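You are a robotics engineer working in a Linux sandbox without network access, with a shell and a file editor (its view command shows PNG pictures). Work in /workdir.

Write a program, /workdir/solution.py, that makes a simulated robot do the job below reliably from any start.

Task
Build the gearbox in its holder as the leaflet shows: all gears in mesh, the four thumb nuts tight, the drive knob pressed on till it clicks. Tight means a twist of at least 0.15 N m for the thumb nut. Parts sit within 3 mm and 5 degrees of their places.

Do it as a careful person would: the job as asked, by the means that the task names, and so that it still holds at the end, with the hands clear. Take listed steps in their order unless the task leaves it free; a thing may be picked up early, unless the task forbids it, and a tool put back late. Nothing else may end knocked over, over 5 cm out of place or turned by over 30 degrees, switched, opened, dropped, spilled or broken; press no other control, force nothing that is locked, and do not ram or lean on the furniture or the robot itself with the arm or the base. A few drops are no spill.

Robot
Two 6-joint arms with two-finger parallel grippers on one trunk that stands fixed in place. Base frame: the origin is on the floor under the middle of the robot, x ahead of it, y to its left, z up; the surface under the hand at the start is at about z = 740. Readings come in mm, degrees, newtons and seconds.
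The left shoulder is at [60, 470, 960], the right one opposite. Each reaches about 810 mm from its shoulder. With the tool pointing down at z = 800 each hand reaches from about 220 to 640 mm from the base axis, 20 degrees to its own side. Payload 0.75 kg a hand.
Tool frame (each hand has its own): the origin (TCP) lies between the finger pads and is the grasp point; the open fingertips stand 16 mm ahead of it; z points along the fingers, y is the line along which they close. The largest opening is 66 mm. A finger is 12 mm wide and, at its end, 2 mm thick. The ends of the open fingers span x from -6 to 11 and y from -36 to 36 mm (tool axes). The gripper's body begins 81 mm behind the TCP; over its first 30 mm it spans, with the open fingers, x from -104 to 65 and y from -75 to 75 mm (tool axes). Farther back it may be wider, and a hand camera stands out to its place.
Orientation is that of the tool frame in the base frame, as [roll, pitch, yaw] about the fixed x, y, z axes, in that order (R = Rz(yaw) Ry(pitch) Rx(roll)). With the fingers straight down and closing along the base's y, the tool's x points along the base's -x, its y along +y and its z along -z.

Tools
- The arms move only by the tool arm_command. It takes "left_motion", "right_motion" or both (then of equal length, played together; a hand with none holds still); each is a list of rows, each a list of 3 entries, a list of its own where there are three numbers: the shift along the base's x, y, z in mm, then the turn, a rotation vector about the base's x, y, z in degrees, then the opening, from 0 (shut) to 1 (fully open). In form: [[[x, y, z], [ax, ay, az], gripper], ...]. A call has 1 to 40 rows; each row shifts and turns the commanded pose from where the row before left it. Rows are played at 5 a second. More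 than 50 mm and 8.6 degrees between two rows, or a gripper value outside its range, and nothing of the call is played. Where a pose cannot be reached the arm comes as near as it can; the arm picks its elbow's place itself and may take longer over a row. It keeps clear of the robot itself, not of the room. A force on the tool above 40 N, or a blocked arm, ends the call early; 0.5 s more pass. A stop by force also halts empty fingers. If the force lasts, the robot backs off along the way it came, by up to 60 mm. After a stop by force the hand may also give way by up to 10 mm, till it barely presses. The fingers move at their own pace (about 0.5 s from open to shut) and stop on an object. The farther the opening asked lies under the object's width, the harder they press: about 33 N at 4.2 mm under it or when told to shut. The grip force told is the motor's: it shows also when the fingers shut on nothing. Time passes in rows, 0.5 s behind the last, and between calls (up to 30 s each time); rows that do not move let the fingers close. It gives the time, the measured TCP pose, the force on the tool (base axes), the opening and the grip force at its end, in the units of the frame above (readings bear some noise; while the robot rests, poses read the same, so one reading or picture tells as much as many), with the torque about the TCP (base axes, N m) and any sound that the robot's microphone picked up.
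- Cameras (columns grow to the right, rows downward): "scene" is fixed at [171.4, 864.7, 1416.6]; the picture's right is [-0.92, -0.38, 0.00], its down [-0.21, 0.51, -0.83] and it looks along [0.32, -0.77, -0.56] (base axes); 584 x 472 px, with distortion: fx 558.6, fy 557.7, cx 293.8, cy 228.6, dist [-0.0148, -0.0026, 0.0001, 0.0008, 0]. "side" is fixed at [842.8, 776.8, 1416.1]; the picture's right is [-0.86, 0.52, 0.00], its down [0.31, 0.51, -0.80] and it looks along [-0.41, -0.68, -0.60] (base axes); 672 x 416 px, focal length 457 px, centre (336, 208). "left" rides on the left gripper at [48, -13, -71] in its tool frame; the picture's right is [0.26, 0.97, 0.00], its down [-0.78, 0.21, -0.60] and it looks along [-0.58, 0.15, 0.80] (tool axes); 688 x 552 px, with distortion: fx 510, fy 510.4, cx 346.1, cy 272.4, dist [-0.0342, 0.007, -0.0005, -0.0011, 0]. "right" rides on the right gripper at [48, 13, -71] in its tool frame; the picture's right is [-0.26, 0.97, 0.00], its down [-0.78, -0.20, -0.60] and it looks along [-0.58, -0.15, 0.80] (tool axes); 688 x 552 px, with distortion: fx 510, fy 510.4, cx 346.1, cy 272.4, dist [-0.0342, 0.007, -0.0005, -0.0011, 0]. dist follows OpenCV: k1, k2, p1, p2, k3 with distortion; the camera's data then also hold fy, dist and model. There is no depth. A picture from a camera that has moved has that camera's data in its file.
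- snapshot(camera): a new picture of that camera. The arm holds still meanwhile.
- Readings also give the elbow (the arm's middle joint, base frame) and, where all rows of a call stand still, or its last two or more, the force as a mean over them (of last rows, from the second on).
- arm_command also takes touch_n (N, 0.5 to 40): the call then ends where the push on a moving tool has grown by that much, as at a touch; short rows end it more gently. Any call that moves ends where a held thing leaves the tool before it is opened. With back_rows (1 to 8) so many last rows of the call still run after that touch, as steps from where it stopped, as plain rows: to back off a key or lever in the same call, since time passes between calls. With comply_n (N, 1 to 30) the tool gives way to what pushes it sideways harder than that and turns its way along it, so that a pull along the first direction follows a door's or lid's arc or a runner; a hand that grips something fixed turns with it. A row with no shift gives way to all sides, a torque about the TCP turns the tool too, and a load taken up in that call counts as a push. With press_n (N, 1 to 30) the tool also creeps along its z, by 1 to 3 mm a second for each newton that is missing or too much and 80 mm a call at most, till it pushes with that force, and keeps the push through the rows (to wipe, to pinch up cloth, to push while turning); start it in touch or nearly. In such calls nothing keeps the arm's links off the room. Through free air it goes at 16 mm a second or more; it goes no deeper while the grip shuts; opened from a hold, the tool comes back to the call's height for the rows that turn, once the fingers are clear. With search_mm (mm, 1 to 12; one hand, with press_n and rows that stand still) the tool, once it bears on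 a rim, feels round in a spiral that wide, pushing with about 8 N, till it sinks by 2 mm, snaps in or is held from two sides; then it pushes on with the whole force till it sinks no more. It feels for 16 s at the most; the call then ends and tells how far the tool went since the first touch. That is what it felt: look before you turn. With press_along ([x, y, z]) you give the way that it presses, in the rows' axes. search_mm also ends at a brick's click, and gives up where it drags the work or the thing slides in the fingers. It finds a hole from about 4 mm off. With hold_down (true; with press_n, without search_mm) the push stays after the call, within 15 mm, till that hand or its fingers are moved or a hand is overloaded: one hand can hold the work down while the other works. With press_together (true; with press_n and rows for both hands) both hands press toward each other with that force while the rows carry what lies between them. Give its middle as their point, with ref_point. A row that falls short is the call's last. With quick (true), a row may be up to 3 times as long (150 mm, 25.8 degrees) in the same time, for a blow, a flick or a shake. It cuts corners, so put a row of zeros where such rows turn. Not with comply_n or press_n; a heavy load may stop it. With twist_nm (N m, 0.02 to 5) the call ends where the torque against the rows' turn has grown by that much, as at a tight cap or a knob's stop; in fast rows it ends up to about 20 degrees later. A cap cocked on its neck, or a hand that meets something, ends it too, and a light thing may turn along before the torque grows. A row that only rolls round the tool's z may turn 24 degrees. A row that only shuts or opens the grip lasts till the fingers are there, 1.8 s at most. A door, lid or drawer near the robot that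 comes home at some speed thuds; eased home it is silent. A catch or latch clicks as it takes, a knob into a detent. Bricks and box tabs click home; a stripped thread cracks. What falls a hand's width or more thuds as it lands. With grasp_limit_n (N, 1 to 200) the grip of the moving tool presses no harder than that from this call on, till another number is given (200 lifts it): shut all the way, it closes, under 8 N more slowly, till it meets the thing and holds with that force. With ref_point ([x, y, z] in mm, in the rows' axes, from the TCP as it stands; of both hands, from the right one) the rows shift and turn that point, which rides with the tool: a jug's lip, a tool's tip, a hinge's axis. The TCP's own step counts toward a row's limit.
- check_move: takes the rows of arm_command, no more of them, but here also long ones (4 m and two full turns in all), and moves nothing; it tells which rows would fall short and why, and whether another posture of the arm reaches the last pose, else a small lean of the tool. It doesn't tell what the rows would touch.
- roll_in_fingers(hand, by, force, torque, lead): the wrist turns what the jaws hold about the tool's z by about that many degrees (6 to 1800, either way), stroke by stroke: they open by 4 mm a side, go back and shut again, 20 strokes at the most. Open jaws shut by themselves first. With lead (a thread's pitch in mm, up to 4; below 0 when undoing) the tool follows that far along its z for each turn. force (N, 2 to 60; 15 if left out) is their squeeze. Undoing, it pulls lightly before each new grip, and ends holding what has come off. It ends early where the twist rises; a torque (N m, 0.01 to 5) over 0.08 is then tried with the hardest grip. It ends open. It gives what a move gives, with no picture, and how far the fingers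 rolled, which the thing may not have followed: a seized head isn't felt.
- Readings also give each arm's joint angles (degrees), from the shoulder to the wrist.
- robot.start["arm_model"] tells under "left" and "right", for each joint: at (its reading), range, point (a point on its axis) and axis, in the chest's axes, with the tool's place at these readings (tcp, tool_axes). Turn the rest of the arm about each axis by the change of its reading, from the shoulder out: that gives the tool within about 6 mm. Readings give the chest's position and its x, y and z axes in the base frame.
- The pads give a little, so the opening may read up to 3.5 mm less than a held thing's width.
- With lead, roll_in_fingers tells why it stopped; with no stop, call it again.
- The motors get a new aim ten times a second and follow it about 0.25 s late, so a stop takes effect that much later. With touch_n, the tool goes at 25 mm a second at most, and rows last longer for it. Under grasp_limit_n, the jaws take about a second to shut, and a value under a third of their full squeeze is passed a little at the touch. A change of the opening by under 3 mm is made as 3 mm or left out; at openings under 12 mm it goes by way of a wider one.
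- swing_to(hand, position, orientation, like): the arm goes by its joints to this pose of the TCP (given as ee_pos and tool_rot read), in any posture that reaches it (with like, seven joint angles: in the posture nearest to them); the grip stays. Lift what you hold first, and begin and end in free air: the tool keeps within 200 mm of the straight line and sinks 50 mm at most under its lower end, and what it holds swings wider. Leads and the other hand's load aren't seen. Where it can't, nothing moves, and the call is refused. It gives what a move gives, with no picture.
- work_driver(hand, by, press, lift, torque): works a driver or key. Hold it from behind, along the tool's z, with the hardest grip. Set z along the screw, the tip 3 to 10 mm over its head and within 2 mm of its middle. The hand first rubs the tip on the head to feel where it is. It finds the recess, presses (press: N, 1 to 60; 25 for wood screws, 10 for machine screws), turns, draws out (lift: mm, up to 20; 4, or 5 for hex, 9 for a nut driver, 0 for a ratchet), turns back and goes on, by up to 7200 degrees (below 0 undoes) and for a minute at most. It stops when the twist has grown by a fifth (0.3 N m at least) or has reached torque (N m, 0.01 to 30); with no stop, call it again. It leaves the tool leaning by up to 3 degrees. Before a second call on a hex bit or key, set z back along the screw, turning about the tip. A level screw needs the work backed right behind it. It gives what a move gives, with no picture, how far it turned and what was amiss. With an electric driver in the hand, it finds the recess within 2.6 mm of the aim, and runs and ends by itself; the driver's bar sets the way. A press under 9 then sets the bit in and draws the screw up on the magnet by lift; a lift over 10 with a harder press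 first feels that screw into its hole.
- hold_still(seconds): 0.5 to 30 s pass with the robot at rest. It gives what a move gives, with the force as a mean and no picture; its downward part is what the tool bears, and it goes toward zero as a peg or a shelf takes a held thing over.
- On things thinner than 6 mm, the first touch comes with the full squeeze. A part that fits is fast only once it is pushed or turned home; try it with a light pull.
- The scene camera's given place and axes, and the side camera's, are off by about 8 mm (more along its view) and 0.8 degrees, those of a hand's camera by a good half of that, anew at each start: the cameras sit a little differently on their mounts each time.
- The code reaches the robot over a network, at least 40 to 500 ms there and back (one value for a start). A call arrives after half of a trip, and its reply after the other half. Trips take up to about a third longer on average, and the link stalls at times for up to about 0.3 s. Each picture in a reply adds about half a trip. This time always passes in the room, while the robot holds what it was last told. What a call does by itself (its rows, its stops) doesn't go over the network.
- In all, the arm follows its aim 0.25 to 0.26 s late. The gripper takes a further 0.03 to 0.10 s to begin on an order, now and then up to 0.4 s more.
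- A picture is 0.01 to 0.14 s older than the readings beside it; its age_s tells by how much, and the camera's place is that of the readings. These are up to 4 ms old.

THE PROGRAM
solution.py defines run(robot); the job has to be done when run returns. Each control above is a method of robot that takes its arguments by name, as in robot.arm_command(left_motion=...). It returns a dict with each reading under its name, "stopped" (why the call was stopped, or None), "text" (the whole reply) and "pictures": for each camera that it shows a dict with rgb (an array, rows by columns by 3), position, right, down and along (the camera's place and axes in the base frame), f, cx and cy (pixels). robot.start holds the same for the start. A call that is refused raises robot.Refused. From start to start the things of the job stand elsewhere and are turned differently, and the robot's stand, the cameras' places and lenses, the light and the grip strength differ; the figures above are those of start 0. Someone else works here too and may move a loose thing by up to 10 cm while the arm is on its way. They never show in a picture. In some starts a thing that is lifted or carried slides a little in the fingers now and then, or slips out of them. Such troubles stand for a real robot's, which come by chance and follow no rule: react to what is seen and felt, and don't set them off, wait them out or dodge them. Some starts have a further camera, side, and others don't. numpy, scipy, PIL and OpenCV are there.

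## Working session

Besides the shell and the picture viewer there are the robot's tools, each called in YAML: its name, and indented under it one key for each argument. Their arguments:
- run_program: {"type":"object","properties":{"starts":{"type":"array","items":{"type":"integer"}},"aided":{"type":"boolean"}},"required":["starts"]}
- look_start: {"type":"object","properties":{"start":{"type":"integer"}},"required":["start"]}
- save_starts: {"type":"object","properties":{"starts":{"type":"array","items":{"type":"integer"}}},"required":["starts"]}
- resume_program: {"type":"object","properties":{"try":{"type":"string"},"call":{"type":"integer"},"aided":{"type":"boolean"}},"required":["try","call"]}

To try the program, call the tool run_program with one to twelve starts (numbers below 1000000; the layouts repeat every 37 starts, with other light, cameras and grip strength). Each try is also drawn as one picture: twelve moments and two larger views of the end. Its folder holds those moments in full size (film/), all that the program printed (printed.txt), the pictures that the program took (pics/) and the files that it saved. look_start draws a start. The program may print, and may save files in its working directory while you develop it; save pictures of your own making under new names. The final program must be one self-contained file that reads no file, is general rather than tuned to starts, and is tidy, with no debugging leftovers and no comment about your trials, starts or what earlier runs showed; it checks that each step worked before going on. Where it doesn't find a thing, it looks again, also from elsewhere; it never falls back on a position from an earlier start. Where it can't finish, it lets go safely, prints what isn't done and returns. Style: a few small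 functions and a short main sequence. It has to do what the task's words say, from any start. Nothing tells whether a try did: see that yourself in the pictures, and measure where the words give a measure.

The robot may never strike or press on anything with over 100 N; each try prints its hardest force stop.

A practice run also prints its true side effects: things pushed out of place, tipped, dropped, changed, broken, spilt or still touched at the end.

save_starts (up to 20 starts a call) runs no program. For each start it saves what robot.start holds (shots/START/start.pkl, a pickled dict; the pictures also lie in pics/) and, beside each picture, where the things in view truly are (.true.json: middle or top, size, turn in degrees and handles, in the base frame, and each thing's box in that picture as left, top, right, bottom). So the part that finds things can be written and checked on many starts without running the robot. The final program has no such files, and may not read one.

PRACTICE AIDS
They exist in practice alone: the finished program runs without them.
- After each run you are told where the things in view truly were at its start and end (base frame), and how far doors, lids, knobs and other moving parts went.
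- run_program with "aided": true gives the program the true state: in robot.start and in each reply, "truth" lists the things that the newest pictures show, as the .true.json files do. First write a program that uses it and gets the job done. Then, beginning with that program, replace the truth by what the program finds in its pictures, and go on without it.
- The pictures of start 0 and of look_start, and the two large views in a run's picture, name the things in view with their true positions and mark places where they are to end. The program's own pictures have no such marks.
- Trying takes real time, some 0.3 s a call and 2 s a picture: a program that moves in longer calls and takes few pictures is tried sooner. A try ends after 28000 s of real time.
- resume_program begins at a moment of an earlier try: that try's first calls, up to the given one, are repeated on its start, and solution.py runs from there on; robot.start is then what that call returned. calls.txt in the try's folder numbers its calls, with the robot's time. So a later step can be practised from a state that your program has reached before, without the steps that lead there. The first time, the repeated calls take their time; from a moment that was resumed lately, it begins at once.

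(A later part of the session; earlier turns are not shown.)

run_program:
  starts: [39,41,43,44,49,51,55,58,64,65,72,73]

```text
start 39: the program ran to its end; ended at 1747 s after 1065 calls; force stops 0; side effects: none; picture: runs/029_start39/film.png
truly, at the start (base frame, mm): output carrier middle [291.0, 203.0, 763.0], turned -96.0 degrees; middle carrier middle [400.0, 289.0, 764.0], turned 160.0 degrees; sun gear middle [598.0, 294.0, 766.0], turned -117.0 degrees; ring gear middle [415.0, 574.0, 755.0], turned 110.0 degrees; planet gear middle [579.0, 93.0, 750.0], turned 98.0 degrees; planet gear middle [329.0, -231.0, 750.0], turned 91.0 degrees; planet gear middle [259.0, -1.0, 750.0], turned 13.0 degrees; ring gear middle [455.0, 445.0, 755.0], turned -174.0 degrees; planet gear middle [314.0, -68.0, 750.0], turned -114.0 degrees; planet gear middle [351.0, -307.0, 750.0], turned -137.0 degrees; planet gear middle [558.0, -123.0, 750.0], turned -124.0 degrees; gearbox cover middle [470.0, -17.0, 753.0], turned -32.0 degrees; ball bearing middle [371.0, -145.0, 759.0], turned -100.0 degrees; thumb nut middle [321.0, 0.0, 747.0], turned -106.0 degrees; thumb nut middle [598.0, 201.0, 747.0], turned -162.0 degrees; thumb nut middle [375.0, 69.0, 747.0], turned 32.0 degrees
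truly, at the end (base frame, mm): output carrier middle [480.0, 150.0, 769.0], turned -164.0 degrees; middle carrier middle [479.0, 150.0, 797.0], turned 94.0 degrees; sun gear middle [479.0, 150.0, 829.0], turned -133.0 degrees; ring gear middle [480.0, 150.0, 770.0], turned 90.0 degrees; planet gear middle [456.0, 156.0, 783.0], turned 28.0 degrees; planet gear middle [493.0, 130.0, 813.0], turned 111.0 degrees; planet gear middle [496.0, 167.0, 783.0], turned 116.0 degrees; ring gear middle [480.0, 150.0, 800.0], turned 90.0 degrees; planet gear middle [486.0, 127.0, 783.0], turned -62.0 degrees; planet gear middle [456.0, 148.0, 813.0], turned -69.0 degrees; planet gear middle [490.0, 172.0, 813.0], turned -100.0 degrees; gearbox cover middle [480.0, 150.0, 828.0], turned 0.0 degrees; ball bearing middle [479.0, 150.0, 838.0], turned -57.0 degrees; thumb nut middle [444.0, 115.0, 838.0], turned -10.0 degrees; thumb nut middle [445.0, 186.0, 838.0], turned -116.0 degrees; thumb nut middle [515.0, 114.0, 838.0], turned 84.0 degrees
planet gear: the fingers do not close on it
The gearbox is built.
== end 1 setbacks; drive knob 1

start 41: the program ran to its end; ended at 2598 s after 1363 calls; force stops 0; side effects: none; picture: runs/029_start41/film.png
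truly, at the start (base frame, mm): output carrier middle [357.0, 121.0, 763.0], turned 8.0 degrees; middle carrier middle [531.0, 184.0, 764.0], turned -49.0 degrees; sun gear middle [430.0, -55.0, 766.0], turned -73.0 degrees; ring gear middle [371.0, 338.0, 755.0], turned 59.0 degrees; planet gear middle [352.0, -66.0, 750.0], turned -82.0 degrees; planet gear middle [410.0, 14.0, 750.0], turned 166.0 degrees; planet gear middle [343.0, -5.0, 750.0], turned 57.0 degrees; ring gear middle [536.0, 299.0, 755.0], turned 95.0 degrees; planet gear middle [666.0, -246.0, 750.0], turned 80.0 degrees; planet gear middle [573.0, -190.0, 750.0], turned -82.0 degrees; planet gear middle [343.0, -237.0, 750.0], turned -136.0 degrees; gearbox cover middle [477.0, -218.0, 753.0], turned -104.0 degrees; ball bearing middle [384.0, -374.0, 759.0], turned -127.0 degrees; thumb nut middle [422.0, 63.0, 747.0], turned -115.0 degrees; thumb nut middle [581.0, -118.0, 747.0], turned -117.0 degrees; thumb nut middle [359.0, -137.0, 747.0], turned -6.0 degrees
truly, at the end (base frame, mm): output carrier middle [530.0, 0.0, 769.0], turned -45.0 degrees; middle carrier middle [530.0, 0.0, 797.0], turned -27.0 degrees; sun gear middle [530.0, 0.0, 829.0], turned -47.0 degrees; ring gear middle [530.0, 0.0, 800.0], turned -1.0 degrees; planet gear middle [547.0, 17.0, 783.0], turned -63.0 degrees; planet gear middle [507.0, 6.0, 783.0], turned 179.0 degrees; planet gear middle [541.0, 21.0, 813.0], turned 113.0 degrees; ring gear middle [530.0, 0.0, 770.0], turned 89.0 degrees; planet gear middle [536.0, -23.0, 783.0], turned 88.0 degrees; planet gear middle [506.0, -1.0, 813.0], turned -68.0 degrees; planet gear middle [543.0, -20.0, 813.0], turned -157.0 degrees; gearbox cover middle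 [530.0, 0.0, 828.0], turned -91.0 degrees; ball bearing middle [530.0, 0.0, 838.0], turned -62.0 degrees; thumb nut middle [495.0, 36.0, 838.0], turned -112.0 degrees; thumb nut middle [494.0, -35.0, 838.0], turned -103.0 degrees; thumb nut middle [566.0, 35.0, 838.0], turned 14.0 degrees
ring gear: it lies badly in the fingers
The gearbox is built.
== end 1 setbacks; drive knob 1

start 43: the program ran to its end; ended at 2351 s after 1388 calls; force stops 0; side effects: none; picture: runs/029_start43/film.png
truly, at the start (base frame, mm): output carrier middle [396.0, 133.0, 763.0], turned 60.0 degrees; middle carrier middle [562.0, -127.0, 764.0], turned -45.0 degrees; sun gear middle [543.0, 192.0, 766.0], turned -41.0 degrees; ring gear middle [432.0, 262.0, 755.0], turned 85.0 degrees; planet gear middle [575.0, -273.0, 750.0], turned 47.0 degrees; planet gear middle [384.0, -14.0, 750.0], turned 78.0 degrees; planet gear middle [415.0, -324.0, 750.0], turned 77.0 degrees; ring gear middle [635.0, 311.0, 755.0], turned -171.0 degrees; planet gear middle [646.0, -138.0, 750.0], turned 125.0 degrees; planet gear middle [343.0, -344.0, 750.0], turned 75.0 degrees; planet gear middle [327.0, -18.0, 750.0], turned -99.0 degrees; gearbox cover middle [621.0, -366.0, 753.0], turned -108.0 degrees; ball bearing middle [396.0, -232.0, 759.0], turned -64.0 degrees; thumb nut middle [430.0, -65.0, 747.0], turned -21.0 degrees; thumb nut middle [467.0, 109.0, 747.0], turned -161.0 degrees; thumb nut middle [329.0, 41.0, 747.0], turned -78.0 degrees
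truly, at the end (base frame, mm): output carrier middle [530.0, 0.0, 769.0], turned 78.0 degrees; middle carrier middle [530.0, 0.0, 797.0], turned -18.0 degrees; sun gear middle [530.0, 0.0, 829.0], turned -70.0 degrees; ring gear middle [529.0, 0.0, 800.0], turned 180.0 degrees; planet gear middle [546.0, -18.0, 813.0], turned 64.0 degrees; planet gear middle [546.0, 17.0, 783.0], turned 83.0 degrees; planet gear middle [506.0, -5.0, 813.0], turned 34.0 degrees; ring gear middle [529.0, 0.0, 770.0], turned 180.0 degrees; planet gear middle [537.0, 23.0, 813.0], turned 156.0 degrees; planet gear middle [537.0, -23.0, 783.0], turned 113.0 degrees; planet gear middle [506.0, 5.0, 783.0], turned -97.0 degrees; gearbox cover middle [530.0, 0.0, 828.0], turned -90.0 degrees; ball bearing middle [530.0, 0.0, 838.0], turned -90.0 degrees; thumb nut middle [566.0, 35.0, 838.0], turned -29.0 degrees; thumb nut middle [495.0, 36.0, 838.0], turned -179.0 degrees; thumb nut middle [494.0, -35.0, 838.0], turned -85.0 degrees
planet gear: it lies badly in the fingers
planet gear: it lies badly in the fingers
planet gear: it lies badly in the fingers
The gearbox is built.
== end 4 setbacks; drive knob 1

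start 44: the program ran to its end; ended at 1596 s after 943 calls; force stops 0; side effects: none; picture: runs/029_start44/film.png
truly, at the start (base frame, mm): output carrier middle [299.0, 287.0, 763.0], turned 106.0 degrees; middle carrier middle [495.0, 219.0, 764.0], turned -93.0 degrees; sun gear middle [411.0, 222.0, 766.0], turned -9.0 degrees; ring gear middle [329.0, 455.0, 755.0], turned -4.0 degrees; planet gear middle [547.0, 96.0, 750.0], turned 40.0 degrees; planet gear middle [325.0, -19.0, 750.0], turned -102.0 degrees; planet gear middle [275.0, -313.0, 750.0], turned -113.0 degrees; ring gear middle [488.0, 514.0, 755.0], turned 32.0 degrees; planet gear middle [379.0, -11.0, 750.0], turned 173.0 degrees; planet gear middle [286.0, 175.0, 750.0], turned -150.0 degrees; planet gear middle [298.0, -74.0, 750.0], turned -96.0 degrees; gearbox cover middle [402.0, -99.0, 753.0], turned 174.0 degrees; ball bearing middle [304.0, -171.0, 759.0], turned -108.0 degrees; thumb nut middle [471.0, -18.0, 747.0], turned 85.0 degrees; thumb nut middle [238.0, 19.0, 747.0], turned -113.0 degrees; thumb nut middle [213.0, 219.0, 747.0], turned 56.0 degrees
truly, at the end (base frame, mm): output carrier middle [430.0, 100.0, 769.0], turned -44.0 degrees; middle carrier middle [430.0, 100.0, 797.0], turned -143.0 degrees; sun gear middle [430.0, 100.0, 829.0], turned -30.0 degrees; ring gear middle [430.0, 100.0, 770.0], turned -90.0 degrees; planet gear middle [439.0, 122.0, 813.0], turned 75.0 degrees; planet gear middle [446.0, 117.0, 783.0], turned -153.0 degrees; planet gear middle [406.0, 97.0, 813.0], turned -135.0 degrees; ring gear middle [430.0, 100.0, 800.0], turned -90.0 degrees; planet gear middle [407.0, 106.0, 783.0], turned 176.0 degrees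; planet gear middle [436.0, 77.0, 783.0], turned -124.0 degrees; planet gear middle [444.0, 81.0, 813.0], turned -76.0 degrees; gearbox cover middle [430.0, 100.0, 828.0], turned 180.0 degrees; ball bearing middle [430.0, 100.0, 838.0], turned -130.0 degrees; thumb nut middle [465.0, 65.0, 838.0], turned 128.0 degrees; thumb nut middle [466.0, 135.0, 838.0], turned 79.0 degrees; thumb nut middle [395.0, 136.0, 838.0], turned -114.0 degrees
The gearbox is built.
== end 0 setbacks; drive knob 1

start 49: the program ran to its end; ended at 2217 s after 1214 calls; force stops 0; side effects: none; picture: runs/029_start49/film.png
truly, at the start (base frame, mm): output carrier middle [513.0, 438.0, 763.0], turned -53.0 degrees; middle carrier middle [548.0, 226.0, 764.0], turned 138.0 degrees; sun gear middle [678.0, 280.0, 766.0], turned -107.0 degrees; ring gear middle [352.0, 479.0, 755.0], turned 152.0 degrees; planet gear middle [542.0, -325.0, 750.0], turned -76.0 degrees; planet gear middle [400.0, 21.0, 750.0], turned 87.0 degrees; planet gear middle [333.0, -300.0, 750.0], turned -127.0 degrees; ring gear middle [422.0, 289.0, 755.0], turned 165.0 degrees; planet gear middle [375.0, -128.0, 750.0], turned 165.0 degrees; planet gear middle [349.0, 156.0, 750.0], turned -109.0 degrees; planet gear middle [345.0, -8.0, 750.0], turned -174.0 degrees; gearbox cover middle [524.0, -72.0, 753.0], turned -86.0 degrees; ball bearing middle [466.0, -243.0, 759.0], turned -107.0 degrees; thumb nut middle [608.0, 0.0, 747.0], turned 124.0 degrees; thumb nut middle [320.0, 356.0, 747.0], turned 56.0 degrees; thumb nut middle [318.0, 59.0, 747.0], turned 105.0 degrees
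truly, at the end (base frame, mm): output carrier middle [530.0, 100.0, 769.0], turned -134.0 degrees; middle carrier middle [530.0, 100.0, 798.0], turned 97.0 degrees; sun gear middle [530.0, 101.0, 829.0], turned -149.0 degrees; ring gear middle [530.0, 100.0, 770.0], turned 90.0 degrees; planet gear middle [544.0, 81.0, 813.0], turned -15.0 degrees; planet gear middle [506.0, 97.0, 814.0], turned -44.0 degrees; ring gear middle [530.0, 100.0, 800.0], turned 179.0 degrees; planet gear middle [539.0, 123.0, 814.0], turned -169.0 degrees; planet gear middle [547.0, 84.0, 783.0], turned -154.0 degrees; gearbox cover middle [530.0, 100.0, 828.0], turned -91.0 degrees; ball bearing middle [530.0, 100.0, 838.0], turned -31.0 degrees; thumb nut middle [495.0, 136.0, 838.0], turned -96.0 degrees; thumb nut middle [565.0, 64.0, 838.0], turned -4.0 degrees; thumb nut middle [494.0, 65.0, 838.0], turned 143.0 degrees; thumb nut middle [566.0, 135.0, 838.0], turned 52.0 degrees; drive knob middle [530.0, 100.0, 855.0], turned 64.0 degrees
middle carrier: the fingers do not close on it
The gearbox is built.
== end 1 setbacks; drive knob 1

start 51: the program ran to its end; ended at 1951 s after 1186 calls; force stops 0; side effects: none; picture: runs/029_start51/film.png
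truly, at the start (base frame, mm): output carrier middle [313.0, 294.0, 763.0], turned -19.0 degrees; middle carrier middle [472.0, 260.0, 764.0], turned 30.0 degrees; sun gear middle [551.0, 228.0, 766.0], turned 170.0 degrees; ring gear middle [352.0, 425.0, 755.0], turned 104.0 degrees; planet gear middle [334.0, -108.0, 750.0], turned -33.0 degrees; planet gear middle [471.0, -116.0, 750.0], turned -67.0 degrees; planet gear middle [550.0, -344.0, 750.0], turned -2.0 degrees; ring gear middle [615.0, 423.0, 755.0], turned -170.0 degrees; planet gear middle [332.0, 96.0, 750.0], turned -105.0 degrees; planet gear middle [306.0, 20.0, 750.0], turned 143.0 degrees; planet gear middle [390.0, 134.0, 750.0], turned 148.0 degrees; gearbox cover middle [563.0, -119.0, 753.0], turned -98.0 degrees; ball bearing middle [395.0, -253.0, 759.0], turned -106.0 degrees; thumb nut middle [684.0, 134.0, 747.0], turned 86.0 degrees; thumb nut middle [460.0, -15.0, 747.0], turned -61.0 degrees; thumb nut middle [529.0, 350.0, 747.0], turned -99.0 degrees
truly, at the end (base frame, mm): output carrier middle [530.0, 100.0, 769.0], turned -14.0 degrees; middle carrier middle [530.0, 100.0, 797.0], turned -21.0 degrees; sun gear middle [530.0, 100.0, 829.0], turned 158.0 degrees; ring gear middle [530.0, 100.0, 800.0], turned 179.0 degrees; planet gear middle [545.0, 81.0, 813.0], turned -18.0 degrees; planet gear middle [506.0, 96.0, 813.0], turned -21.0 degrees; planet gear middle [538.0, 122.0, 813.0], turned 70.0 degrees; ring gear middle [530.0, 100.0, 770.0], turned 180.0 degrees; planet gear middle [535.0, 123.0, 783.0], turned -65.0 degrees; planet gear middle [547.0, 84.0, 783.0], turned 176.0 degrees; planet gear middle [507.0, 93.0, 783.0], turned 115.0 degrees; gearbox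 cover middle [530.0, 100.0, 828.0], turned -91.0 degrees; ball bearing middle [530.0, 100.0, 838.0], turned -61.0 degrees; thumb nut middle [495.0, 136.0, 838.0], turned 105.0 degrees; thumb nut middle [566.0, 135.0, 838.0], turned -62.0 degrees; thumb nut middle [494.0, 65.0, 838.0], turned -121.0 degrees
The gearbox is built.
== end 0 setbacks; drive knob 1

start 55: the program ran to its end; ended at 1992 s after 1202 calls; force stops 0; side effects: none; picture: runs/029_start55/film.png
truly, at the start (base frame, mm): output carrier middle [433.0, 404.0, 763.0], turned -61.0 degrees; middle carrier middle [416.0, 277.0, 764.0], turned 27.0 degrees; sun gear middle [583.0, 234.0, 766.0], turned 169.0 degrees; ring gear middle [309.0, 403.0, 755.0], turned -177.0 degrees; planet gear middle [511.0, -255.0, 750.0], turned -9.0 degrees; planet gear middle [277.0, -345.0, 750.0], turned 123.0 degrees; planet gear middle [256.0, -277.0, 750.0], turned -120.0 degrees; ring gear middle [545.0, 377.0, 755.0], turned -67.0 degrees; planet gear middle [315.0, 147.0, 750.0], turned -13.0 degrees; planet gear middle [606.0, -31.0, 750.0], turned 95.0 degrees; planet gear middle [300.0, 66.0, 750.0], turned -175.0 degrees; gearbox cover middle [562.0, -162.0, 753.0], turned -27.0 degrees; ball bearing middle [372.0, -362.0, 759.0], turned -95.0 degrees; thumb nut middle [387.0, 178.0, 747.0], turned -33.0 degrees; thumb nut middle [278.0, -51.0, 747.0], turned 148.0 degrees; thumb nut middle [606.0, 35.0, 747.0], turned 29.0 degrees
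truly, at the end (base frame, mm): output carrier middle [480.0, 51.0, 769.0], turned -150.0 degrees; middle carrier middle [480.0, 50.0, 797.0], turned -28.0 degrees; sun gear middle [480.0, 50.0, 829.0], turned 159.0 degrees; ring gear middle [480.0, 50.0, 800.0], turned -91.0 degrees; planet gear middle [456.0, 51.0, 783.0], turned -3.0 degrees; planet gear middle [491.0, 71.0, 813.0], turned 84.0 degrees; planet gear middle [456.0, 50.0, 813.0], turned -66.0 degrees; ring gear middle [480.0, 51.0, 770.0], turned -91.0 degrees; planet gear middle [492.0, 71.0, 783.0], turned 59.0 degrees; planet gear middle [492.0, 30.0, 813.0], turned 175.0 degrees; planet gear middle [492.0, 30.0, 783.0], turned -152.0 degrees; gearbox cover middle [480.0, 50.0, 828.0], turned 0.0 degrees; ball bearing middle [480.0, 50.0, 838.0], turned -31.0 degrees; thumb nut middle [516.0, 85.0, 838.0], turned -32.0 degrees; thumb nut middle [444.0, 15.0, 838.0], turned -169.0 degrees; thumb nut middle [515.0, 15.0, 838.0], turned -2.0 degrees
The gearbox is built.
== end 0 setbacks; drive knob 1

start 58: the program ran to its end; ended at 2395 s after 1222 calls; force stops 0; side effects: none; picture: runs/029_start58/film.png
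truly, at the start (base frame, mm): output carrier middle [296.0, 149.0, 763.0], turned -81.0 degrees; middle carrier middle [554.0, 219.0, 764.0], turned -4.0 degrees; sun gear middle [310.0, -1.0, 766.0], turned 103.0 degrees; ring gear middle [318.0, 317.0, 755.0], turned 16.0 degrees; planet gear middle [367.0, -254.0, 750.0], turned -98.0 degrees; planet gear middle [272.0, -116.0, 750.0], turned 153.0 degrees; planet gear middle [283.0, -245.0, 750.0], turned -70.0 degrees; ring gear middle [562.0, 321.0, 755.0], turned -12.0 degrees; planet gear middle [438.0, -443.0, 750.0], turned -101.0 degrees; planet gear middle [618.0, -86.0, 750.0], turned 174.0 degrees; planet gear middle [438.0, -176.0, 750.0], turned -79.0 degrees; gearbox cover middle [575.0, -322.0, 753.0], turned 166.0 degrees; ball bearing middle [289.0, -319.0, 759.0], turned -60.0 degrees; thumb nut middle [300.0, -185.0, 747.0], turned 172.0 degrees; thumb nut middle [453.0, 156.0, 747.0], turned -173.0 degrees; thumb nut middle [569.0, 144.0, 747.0], turned 76.0 degrees
truly, at the end (base frame, mm): output carrier middle [480.0, 0.0, 769.0], turned -18.0 degrees; middle carrier middle [480.0, -1.0, 797.0], turned -11.0 degrees; sun gear middle [481.0, 0.0, 829.0], turned 91.0 degrees; ring gear middle [480.0, 0.0, 770.0], turned 0.0 degrees; planet gear middle [484.0, 23.0, 814.0], turned -44.0 degrees; planet gear middle [488.0, 22.0, 783.0], turned -115.0 degrees; ring gear middle [480.0, 0.0, 800.0], turned 0.0 degrees; planet gear middle [496.0, -18.0, 783.0], turned -113.0 degrees; planet gear middle [497.0, -17.0, 813.0], turned 177.0 degrees; planet gear middle [457.0, -6.0, 783.0], turned -57.0 degrees; gearbox cover middle [480.0, 0.0, 828.0], turned 180.0 degrees; ball bearing middle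 [481.0, 0.0, 838.0], turned -90.0 degrees; thumb nut middle [515.0, -36.0, 838.0], turned 113.0 degrees; thumb nut middle [445.0, 36.0, 838.0], turned -113.0 degrees; thumb nut middle [516.0, 35.0, 838.0], turned 52.0 degrees; thumb nut middle [444.0, -35.0, 838.0], turned -144.0 degrees
output carrier: the fingers do not close on it
planet gear: it lies badly in the fingers
ball bearing: the fingers do not close on it
Trying again: it is not on its stud
The gearbox is built.
== end 4 setbacks; drive knob 1

start 64: the program ran to its end; ended at 2050 s after 1268 calls; force stops 0; side effects: none; picture: runs/029_start64/film.png
truly, at the start (base frame, mm): output carrier middle [535.0, 228.0, 763.0], turned 138.0 degrees; middle carrier middle [402.0, 256.0, 764.0], turned 32.0 degrees; sun gear middle [543.0, 83.0, 766.0], turned -99.0 degrees; ring gear middle [394.0, 498.0, 755.0], turned 53.0 degrees; planet gear middle [499.0, -111.0, 750.0], turned -110.0 degrees; planet gear middle [495.0, -286.0, 750.0], turned 177.0 degrees; planet gear middle [281.0, -134.0, 750.0], turned 180.0 degrees; ring gear middle [535.0, 357.0, 755.0], turned -88.0 degrees; planet gear middle [487.0, -46.0, 750.0], turned -59.0 degrees; planet gear middle [541.0, -56.0, 750.0], turned -8.0 degrees; planet gear middle [540.0, -233.0, 750.0], turned 98.0 degrees; gearbox cover middle [373.0, -174.0, 753.0], turned 95.0 degrees; ball bearing middle [263.0, -232.0, 759.0], turned -95.0 degrees; thumb nut middle [532.0, 31.0, 747.0], turned 175.0 degrees; thumb nut middle [322.0, 159.0, 747.0], turned -107.0 degrees; thumb nut middle [198.0, -251.0, 747.0], turned -70.0 degrees
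truly, at the end (base frame, mm): output carrier middle [430.0, 100.0, 769.0], turned 89.0 degrees; middle carrier middle [430.0, 100.0, 797.0], turned -33.0 degrees; sun gear middle [430.0, 100.0, 829.0], turned -130.0 degrees; ring gear middle [430.0, 100.0, 800.0], turned -1.0 degrees; planet gear middle [443.0, 120.0, 813.0], turned -116.0 degrees; planet gear middle [441.0, 79.0, 813.0], turned -147.0 degrees; planet gear middle [442.0, 120.0, 783.0], turned -120.0 degrees; ring gear middle [430.0, 100.0, 770.0], turned 179.0 degrees; planet gear middle [406.0, 100.0, 783.0], turned -29.0 degrees; planet gear middle [442.0, 79.0, 783.0], turned 30.0 degrees; planet gear middle [406.0, 101.0, 813.0], turned -176.0 degrees; gearbox cover middle [430.0, 100.0, 828.0], turned 89.0 degrees; ball bearing middle [430.0, 100.0, 838.0], turned -150.0 degrees; thumb nut middle [465.0, 64.0, 838.0], turned 149.0 degrees; thumb nut middle [394.0, 65.0, 838.0], turned -35.0 degrees; thumb nut middle [395.0, 135.0, 838.0], turned -145.0 degrees
thumb nut: it lies badly in the fingers
The gearbox is built.
== end 1 setbacks; drive knob 1

start 65: the program ran to its end; ended at 2193 s after 1187 calls; force stops 0; side effects: none; picture: runs/029_start65/film.png
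truly, at the start (base frame, mm): output carrier middle [370.0, 255.0, 763.0], turned 148.0 degrees; middle carrier middle [487.0, 220.0, 764.0], turned -178.0 degrees; sun gear middle [507.0, 374.0, 766.0], turned 115.0 degrees; ring gear middle [330.0, 419.0, 755.0], turned -148.0 degrees; planet gear middle [333.0, -84.0, 750.0], turned 110.0 degrees; planet gear middle [513.0, -367.0, 750.0], turned 85.0 degrees; planet gear middle [439.0, -244.0, 750.0], turned 91.0 degrees; ring gear middle [624.0, 347.0, 755.0], turned 64.0 degrees; planet gear middle [374.0, 40.0, 750.0], turned 85.0 degrees; planet gear middle [389.0, -384.0, 750.0], turned 110.0 degrees; planet gear middle [285.0, -296.0, 750.0], turned -57.0 degrees; gearbox cover middle [541.0, -154.0, 753.0], turned -80.0 degrees; ball bearing middle [370.0, -262.0, 759.0], turned -63.0 degrees; thumb nut middle [580.0, 41.0, 747.0], turned -177.0 degrees; thumb nut middle [566.0, 131.0, 747.0], turned -82.0 degrees; thumb nut middle [349.0, -29.0, 747.0], turned -2.0 degrees
truly, at the end (base frame, mm): output carrier middle [480.0, 50.0, 769.0], turned 95.0 degrees; middle carrier middle [480.0, 50.0, 797.0], turned 81.0 degrees; sun gear middle [480.0, 51.0, 829.0], turned 87.0 degrees; ring gear middle [480.0, 51.0, 770.0], turned 179.0 degrees; planet gear middle [490.0, 72.0, 783.0], turned -162.0 degrees; planet gear middle [489.0, 28.0, 813.0], turned 107.0 degrees; planet gear middle [494.0, 31.0, 783.0], turned 110.0 degrees; ring gear middle [480.0, 51.0, 800.0], turned 89.0 degrees; planet gear middle [456.0, 48.0, 783.0], turned 48.0 degrees; planet gear middle [495.0, 69.0, 813.0], turned 106.0 degrees; planet gear middle [456.0, 54.0, 813.0], turned -105.0 degrees; gearbox cover middle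 [480.0, 51.0, 828.0], turned -91.0 degrees; ball bearing middle [480.0, 50.0, 838.0], turned -1.0 degrees; thumb nut middle [445.0, 86.0, 838.0], turned -134.0 degrees; thumb nut middle [515.0, 15.0, 838.0], turned -91.0 degrees; thumb nut middle [516.0, 85.0, 838.0], turned 25.0 degrees
planet gear: it lies badly in the fingers
The gearbox is built.
== end 1 setbacks; drive knob 1

start 72: the program ran to its end; ended at 2127 s after 1172 calls; force stops 0; side effects: none; picture: runs/029_start72/film.png
truly, at the start (base frame, mm): output carrier middle [426.0, 202.0, 763.0], turned -20.0 degrees; middle carrier middle [338.0, 145.0, 764.0], turned -176.0 degrees; sun gear middle [491.0, -114.0, 766.0], turned 144.0 degrees; ring gear middle [562.0, 425.0, 755.0], turned 17.0 degrees; planet gear middle [373.0, 75.0, 750.0], turned -123.0 degrees; planet gear middle [381.0, -5.0, 750.0], turned -74.0 degrees; planet gear middle [275.0, -254.0, 750.0], turned -71.0 degrees; ring gear middle [608.0, 305.0, 755.0], turned 9.0 degrees; planet gear middle [600.0, -335.0, 750.0], turned 5.0 degrees; planet gear middle [603.0, -26.0, 750.0], turned -114.0 degrees; planet gear middle [382.0, -287.0, 750.0], turned -167.0 degrees; gearbox cover middle [350.0, -135.0, 753.0], turned -38.0 degrees; ball bearing middle [388.0, -355.0, 759.0], turned -61.0 degrees; thumb nut middle [409.0, 396.0, 747.0], turned 34.0 degrees; thumb nut middle [329.0, 322.0, 747.0], turned -26.0 degrees; thumb nut middle [447.0, 350.0, 747.0], turned 32.0 degrees
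truly, at the end (base frame, mm): output carrier middle [480.0, 50.0, 769.0], turned -28.0 degrees; middle carrier middle [480.0, 49.0, 797.0], turned 103.0 degrees; sun gear middle [480.0, 50.0, 829.0], turned 175.0 degrees; ring gear middle [480.0, 50.0, 800.0], turned -1.0 degrees; planet gear middle [491.0, 71.0, 783.0], turned -67.0 degrees; planet gear middle [456.0, 49.0, 783.0], turned -129.0 degrees; planet gear middle [487.0, 72.0, 813.0], turned -59.0 degrees; ring gear middle [480.0, 50.0, 770.0], turned -1.0 degrees; planet gear middle [496.0, 32.0, 814.0], turned 32.0 degrees; planet gear middle [457.0, 44.0, 813.0], turned -60.0 degrees; planet gear middle [493.0, 30.0, 783.0], turned -127.0 degrees; gearbox cover middle [480.0, 50.0, 828.0], turned -1.0 degrees; ball bearing middle [480.0, 50.0, 838.0], turned -121.0 degrees; thumb nut middle [516.0, 85.0, 838.0], turned 40.0 degrees; thumb nut middle [515.0, 14.0, 838.0], turned -2.0 degrees; thumb nut middle [444.0, 15.0, 838.0], turned 39.0 degrees
ball bearing: the fingers do not close on it
The gearbox is built.
== end 1 setbacks; drive knob 1

start 73: the program ran to its end; ended at 925 s after 494 calls; force stops 0; side effects: none; picture: runs/029_start73/film.png
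truly, at the start (base frame, mm): output carrier middle [352.0, 346.0, 763.0], turned -119.0 degrees; middle carrier middle [472.0, 308.0, 764.0], turned -80.0 degrees; sun gear middle [448.0, 166.0, 766.0], turned 78.0 degrees; ring gear middle [498.0, 471.0, 755.0], turned 73.0 degrees; planet gear middle [332.0, 181.0, 750.0], turned -167.0 degrees; planet gear middle [641.0, -45.0, 750.0], turned -112.0 degrees; planet gear middle [315.0, 91.0, 750.0], turned 28.0 degrees; ring gear middle [602.0, 324.0, 755.0], turned 61.0 degrees; planet gear middle [512.0, -372.0, 750.0], turned 151.0 degrees; planet gear middle [642.0, 38.0, 750.0], turned 137.0 degrees; planet gear middle [393.0, -89.0, 750.0], turned -125.0 degrees; gearbox cover middle [629.0, -198.0, 753.0], turned -159.0 degrees; ball bearing middle [496.0, -260.0, 759.0], turned -59.0 degrees; thumb nut middle [431.0, -216.0, 747.0], turned -103.0 degrees; thumb nut middle [555.0, -104.0, 747.0], turned 152.0 degrees; thumb nut middle [473.0, -180.0, 747.0], turned -73.0 degrees
truly, at the end (base frame, mm): output carrier middle [529.0, 51.0, 769.0], turned -136.0 degrees; middle carrier middle [530.0, 50.0, 797.0], turned -123.0 degrees; sun gear middle [448.0, 166.0, 766.0], turned 78.0 degrees; ring gear middle [529.0, 51.0, 800.0], turned 0.0 degrees; planet gear middle [506.0, 45.0, 783.0], turned -151.0 degrees; planet gear middle [549.0, 37.0, 813.0], turned -143.0 degrees; planet gear middle [536.0, 74.0, 783.0], turned 30.0 degrees; ring gear middle [530.0, 51.0, 770.0], turned 90.0 degrees; planet gear middle [531.0, 74.0, 813.0], turned 156.0 degrees; planet gear middle [642.0, 38.0, 750.0], turned 137.0 degrees; planet gear middle [546.0, 34.0, 783.0], turned -87.0 degrees; gearbox cover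 middle [629.0, -198.0, 753.0], turned -159.0 degrees; ball bearing middle [496.0, -260.0, 759.0], turned -59.0 degrees; thumb nut middle [431.0, -216.0, 747.0], turned -103.0 degrees; thumb nut middle [555.0, -104.0, 747.0], turned 152.0 degrees; thumb nut middle [473.0, -180.0, 747.0], turned -73.0 degrees
ring gear: the fingers do not close on it
Not done: no way was found to take the planet gear to its place.
== end 1 setbacks; planet gear 5
```

```bash
cd /workdir; mkdir -p backup/v029 && cp dev/*.py dev/build.sh backup/v029/ && cp solution.py backup/v029/solution_dev.py; wc -l dev/{vis,arm,parts,cell,plan,job,last,devlog}.py; cat dev/build.sh; grep -n -E '^(== |Not done|[a-z ]+: |missing|Trying)|stuck|heard' runs/029_start73/log.txt | head -120
```

```text
   276 dev/vis.py
   315 dev/arm.py
   265 dev/parts.py
   361 dev/cell.py
   150 dev/plan.py
   383 dev/job.py
   240 dev/last.py
    66 dev/devlog.py
  2056 total
#!/bin/bash
cd /workdir/dev; cat vis.py arm.py parts.py cell.py plan.py job.py last.py devlog.py "$@" | grep -v -E '^from (vis|arm|parts|cell|job|plan|tools|devlog) import' > ../solution.py; python3 -m py_compile ../solution.py
87:== survey: call 91 t 148 cpu 34 real 332
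122:== output carrier 1: call 119 t 220 cpu 43 real 421
132:ring gear: the fingers do not close on it
133:== setback 1: call 127 t 240 cpu 48 real 443
254:== ring gear 1: call 231 t 406 cpu 75 real 672
286:== planet gear 1: call 255 t 447 cpu 82 real 747
319:== planet gear 2: call 280 t 492 cpu 91 real 824
357:== planet gear 3: call 309 t 540 cpu 99 real 919
401:== middle carrier 1: call 341 t 596 cpu 105 real 1001
444:== ring gear 2: call 376 t 658 cpu 116 real 1123
500:== planet gear 4: call 423 t 760 cpu 137 real 1314
558:  stuck at 14.6
583:== planet gear 5: call 492 t 890 cpu 154 real 1594
584:Not done: no way was found to take the planet gear to its place.
586:== end 1 setbacks; planet gear 5
```

```bash
cd /workdir/dev; cat plan.py
```

```text
from cell import *

LEANS = (0, 8, 15, 20, 25, 30, 35, 40, 45, 50, 55)


def rate(arm, T, hand, posts):
    """Merit of a tool pose: clear of the posts, well within reach, and with the wrist little twisted."""
    swing = abs(arm.swing(T))
    strain = np.inf if swing > 145 else arm.strain(T)
    if strain < np.inf:
        strain = max(strain, arm.strain(shift(z=max(0, PLATE + 135 - T[2, 3])) @ T))
    if strain == np.inf or apply(T, BODY_SKIN)[:, 2].min() < TABLE + 6:
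        return -np.inf
    room = room_for(arm, T, hand, posts)
    return -np.inf if room < 1 else -24 / min(room, 14) - strain - (swing / 60) ** 2


def best_of(ways):
    """The way with the highest merit, which is its first entry."""
    return max(ways, key=lambda way: way[0], default=(-np.inf, None, None))


def best_pose(arm, poses, hand, posts):
    return best_of((rate(arm, T, hand, posts), T) for T in poses)


def best_stroke(arm, poses, hand, posts):
    """Merit and poses of the best clockwise stroke, given tool poses 10 degrees apart all round a nut."""
    merits = np.array([rate(arm, T, hand, posts) for T in poses])
    strokes = [np.arange(k, k - n, -1) for k in range(len(poses)) for n in range(7, 24, 2)]
    merit, stroke = max(((merits[stroke].min() + len(stroke) / 3 - 4.5, stroke) for stroke in strokes), key=lambda pair: pair[0])
    return min(merit, -1.7), [poses[k] for k in stroke]


def choose_grip(cell, arm, thing, goals):
    """Merit, tool pose for taking the thing, and the pose in which the thing is then set down."""
    part, here, there = thing.part, cell.posts(thing, thing.pose), cell.posts(thing, goals[0])
    wide, narrow = (hand_skin(part.width, min(part.width + more, 66)) for more in (14, 7))
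    inside = cell.is_over_gearbox(goals[0])
    ways = [(lean, 0, part.firm_grips if part is MIDDLE and inside else part.grips, wide) for lean in LEANS]
    if part in SMALL and not inside:
        ways += [(lean, 8, part.corner_grips, hand_skin(part.width, 40, 66)) for lean in np.arange(22.5, 58, 2.5)]
    own = part.posts[1:] if part is RING else part.posts[2:]
    best = (-np.inf, None, None)
    for lean, cost, grips, hand in ways:
        cost += lean / 12 + max(lean - 35, 0) / 3
        for grip in grips(lean):
            if -3.4 - cost < best[0] or part in (RING, OUTPUT, MIDDLE) and clearance(apply(grip, wide), own) < 3:
                continue
            take, pick = best_pose(arm, [thing.pose @ copy @ grip for copy in part.copies()], hand, here)
            if take - 1.7 - cost > best[0]:
                places = [goal @ copy @ grip for goal in goals for copy in part.copies()]
                if part is NUT and inside:
                    put, (place, *_) = best_stroke(arm, places, narrow, there)
                else:
                    put, place = best_pose(arm, places, narrow, there)
                if take + put - cost > best[0]:
                    best = (take + put - cost, pick, place @ inv(pick) @ thing.pose)
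    return best


def free_places(cell, thing):
    """Places on the table with room round them, those first that both arms reach best."""
    others = np.array([(*other.pose[:2, 3], other.part.radius) for other in cell.things if other is not thing] +
                      [(*cell.stand, 35)] * (cell.stand is not None))
    places = []
    for x in range(310 + int(thing.part.radius), 620, 15):
        for y in range(-360, 361, 15):
            beside = np.maximum(np.abs(apply(inv(cell.holder), (x, y, PLATE))[:2]) - (65, 75), 0)
            room = min(np.linalg.norm(beside), (np.hypot(others[:, 0] - x, others[:, 1] - y) - others[:, 2]).min()) - thing.part.radius
            if room > 12:
                places.append((np.hypot(x - 60, abs(y) + 470) - 3 * min(room, 40), x, y))
    return [shift(x, y, TABLE) for _, x, y in sorted(places)]


def choose_tipping(cell, arm, thing):
    """As choose_grip, for a fallen thing: it is taken by its widest place and set down upright, or so that it can be next time."""
    part = thing.part
    hand, posts = hand_skin(part.girth, min(part.girth + 14, 66)), cell.posts(thing)

    def tools(poses, headings, roll=0):
        grips = [shift(*apply(T, (0, 0, part.waist)).clip((-np.inf, -np.inf, TABLE + 8))) @ turn(*roll * T[:3, 2]) for T in poses]
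        for heading, lean in product(headings, range(-45, 66, 5)):
            merit, T = best_pose(arm, [grip @ leaning(heading, lean) @ shift(*-PAD) for grip in grips], hand, posts)
            if merit > -np.inf:
                yield merit - (lean / 35) ** 2 - abs(roll) / 2, T

    def ways(pose):
        headings = top_of(pose) + np.arange(0, 360, 180 if tilt_of(pose) < 160 else 30)
        picks = list(tools([pose], headings)) or [pick for roll in (-20, 20) for pick in tools([pose], headings, roll)]
        return [(take + put, pick, place @ inv(pick) @ pose) for take, pick in picks for put, place in puts]

    def righting(ways):
        return best_of((merit - tilt_of(T) / 4, pick, T) for merit, pick, T in ways if tilt_of(T) < 17)

    places = free_places(cell, thing)
    puts = list(tools(places[:90:30] + sorted(places, key=lambda T: np.linalg.norm((T - thing.pose)[:2, 3]))[:300:50], range(0, 360, 30)))
    first = ways(thing.pose)
    best = righting(first)
    for rest, top in product(part.tilts, range(0, 360, 30)):
        merit, pick, T = best_of(way for way in first if abs(tilt_of(way[2]) - rest) < 4 and abs(wrap(top_of(way[2]) - top)) < 15)
        if rest < 160 and merit - 15 > best[0]:
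            best = best_of([best, (min(merit, max(righting(ways(part.resting(T)))[0], -60 - rest)) - 15, pick, T)])
    return best if best[1] is None else (*best[:2], part.resting(best[2]))


def will_be_hemmed_in(cell, thing):
    """Whether the finished gearbox would leave no good grip on a loose thing."""
    part = thing.part
    hand, posts = hand_skin(part.width, min(part.width + 14, 66)), np.r_[cell.posts(thing), cell.posts_to_come()]
    poses = (thing.pose @ copy @ grip for lean in LEANS[:-2] for grip in part.grips(lean) for copy in part.copies())
    return 0 < thing.pose[0, 3] - cell.holder[0, 3] < 200 and not any(rate(arm, T, hand, posts) > -7 for T in poses for arm in cell.arms)


def choose_clearing(cell):
    """Arm, thing and goals for moving a thing aside that will be hemmed in and can be taken now; else None."""
    best = (-np.inf, None)
    for thing in cell.things:
        if thing in cell.loose(thing.part) and not cell.is_over_gearbox(thing.pose) and will_be_hemmed_in(cell, thing):
            stops = [place @ turn(z=a) for place in free_places(cell, thing)[:150:6] for a in thing.part.yaws(30)]
            for arm in cell.arms:
                merit, _, stop = choose_grip(cell, arm, thing, stops)
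                if merit > best[0]:
                    best = (merit, (arm, thing, [shift(*stop[:3, 3]) @ turn(z=a) for a in thing.part.yaws(15)]))
    return best[1]


def choose_way(cell, things, goals):
    """Arm, thing and goals for the next pick: these goals if they can be reached well, else a place on the way."""
    merit, arm, thing = max(((choose_grip(cell, arm, thing, goals)[0], arm, thing) for thing in things for arm in cell.arms),
                            key=lambda way: way[0])
    best = (merit, arm, thing, goals)
    if merit > -13:
        return best[1:]
    places = free_places(cell, things[0])[:60:6]
    tries = [(thing, place) for place in places for thing in things]
    for count, (thing, place) in enumerate(tries):
        stops = [place @ turn(z=a) for a in thing.part.yaws(15)]
        (first, _, stop), arm = max(((choose_grip(cell, arm, thing, stops), arm) for arm in cell.arms), key=lambda way: way[0][0])
        if first > -np.inf:
            now, thing.pose = thing.pose, stop
            second = max(choose_grip(cell, arm, thing, goals)[0] for arm in cell.arms)
            thing.pose = now
            if min(first, second) - 3 > best[0]:
                best = (min(first, second) - 3, arm, thing, [stop])
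        if best[0] > -14 - count / 2:
            break
    if best[0] == -np.inf:
        raise Unfinished(f'no way was found to take the {things[0].part.name} to its place')
    return best[1:]
```

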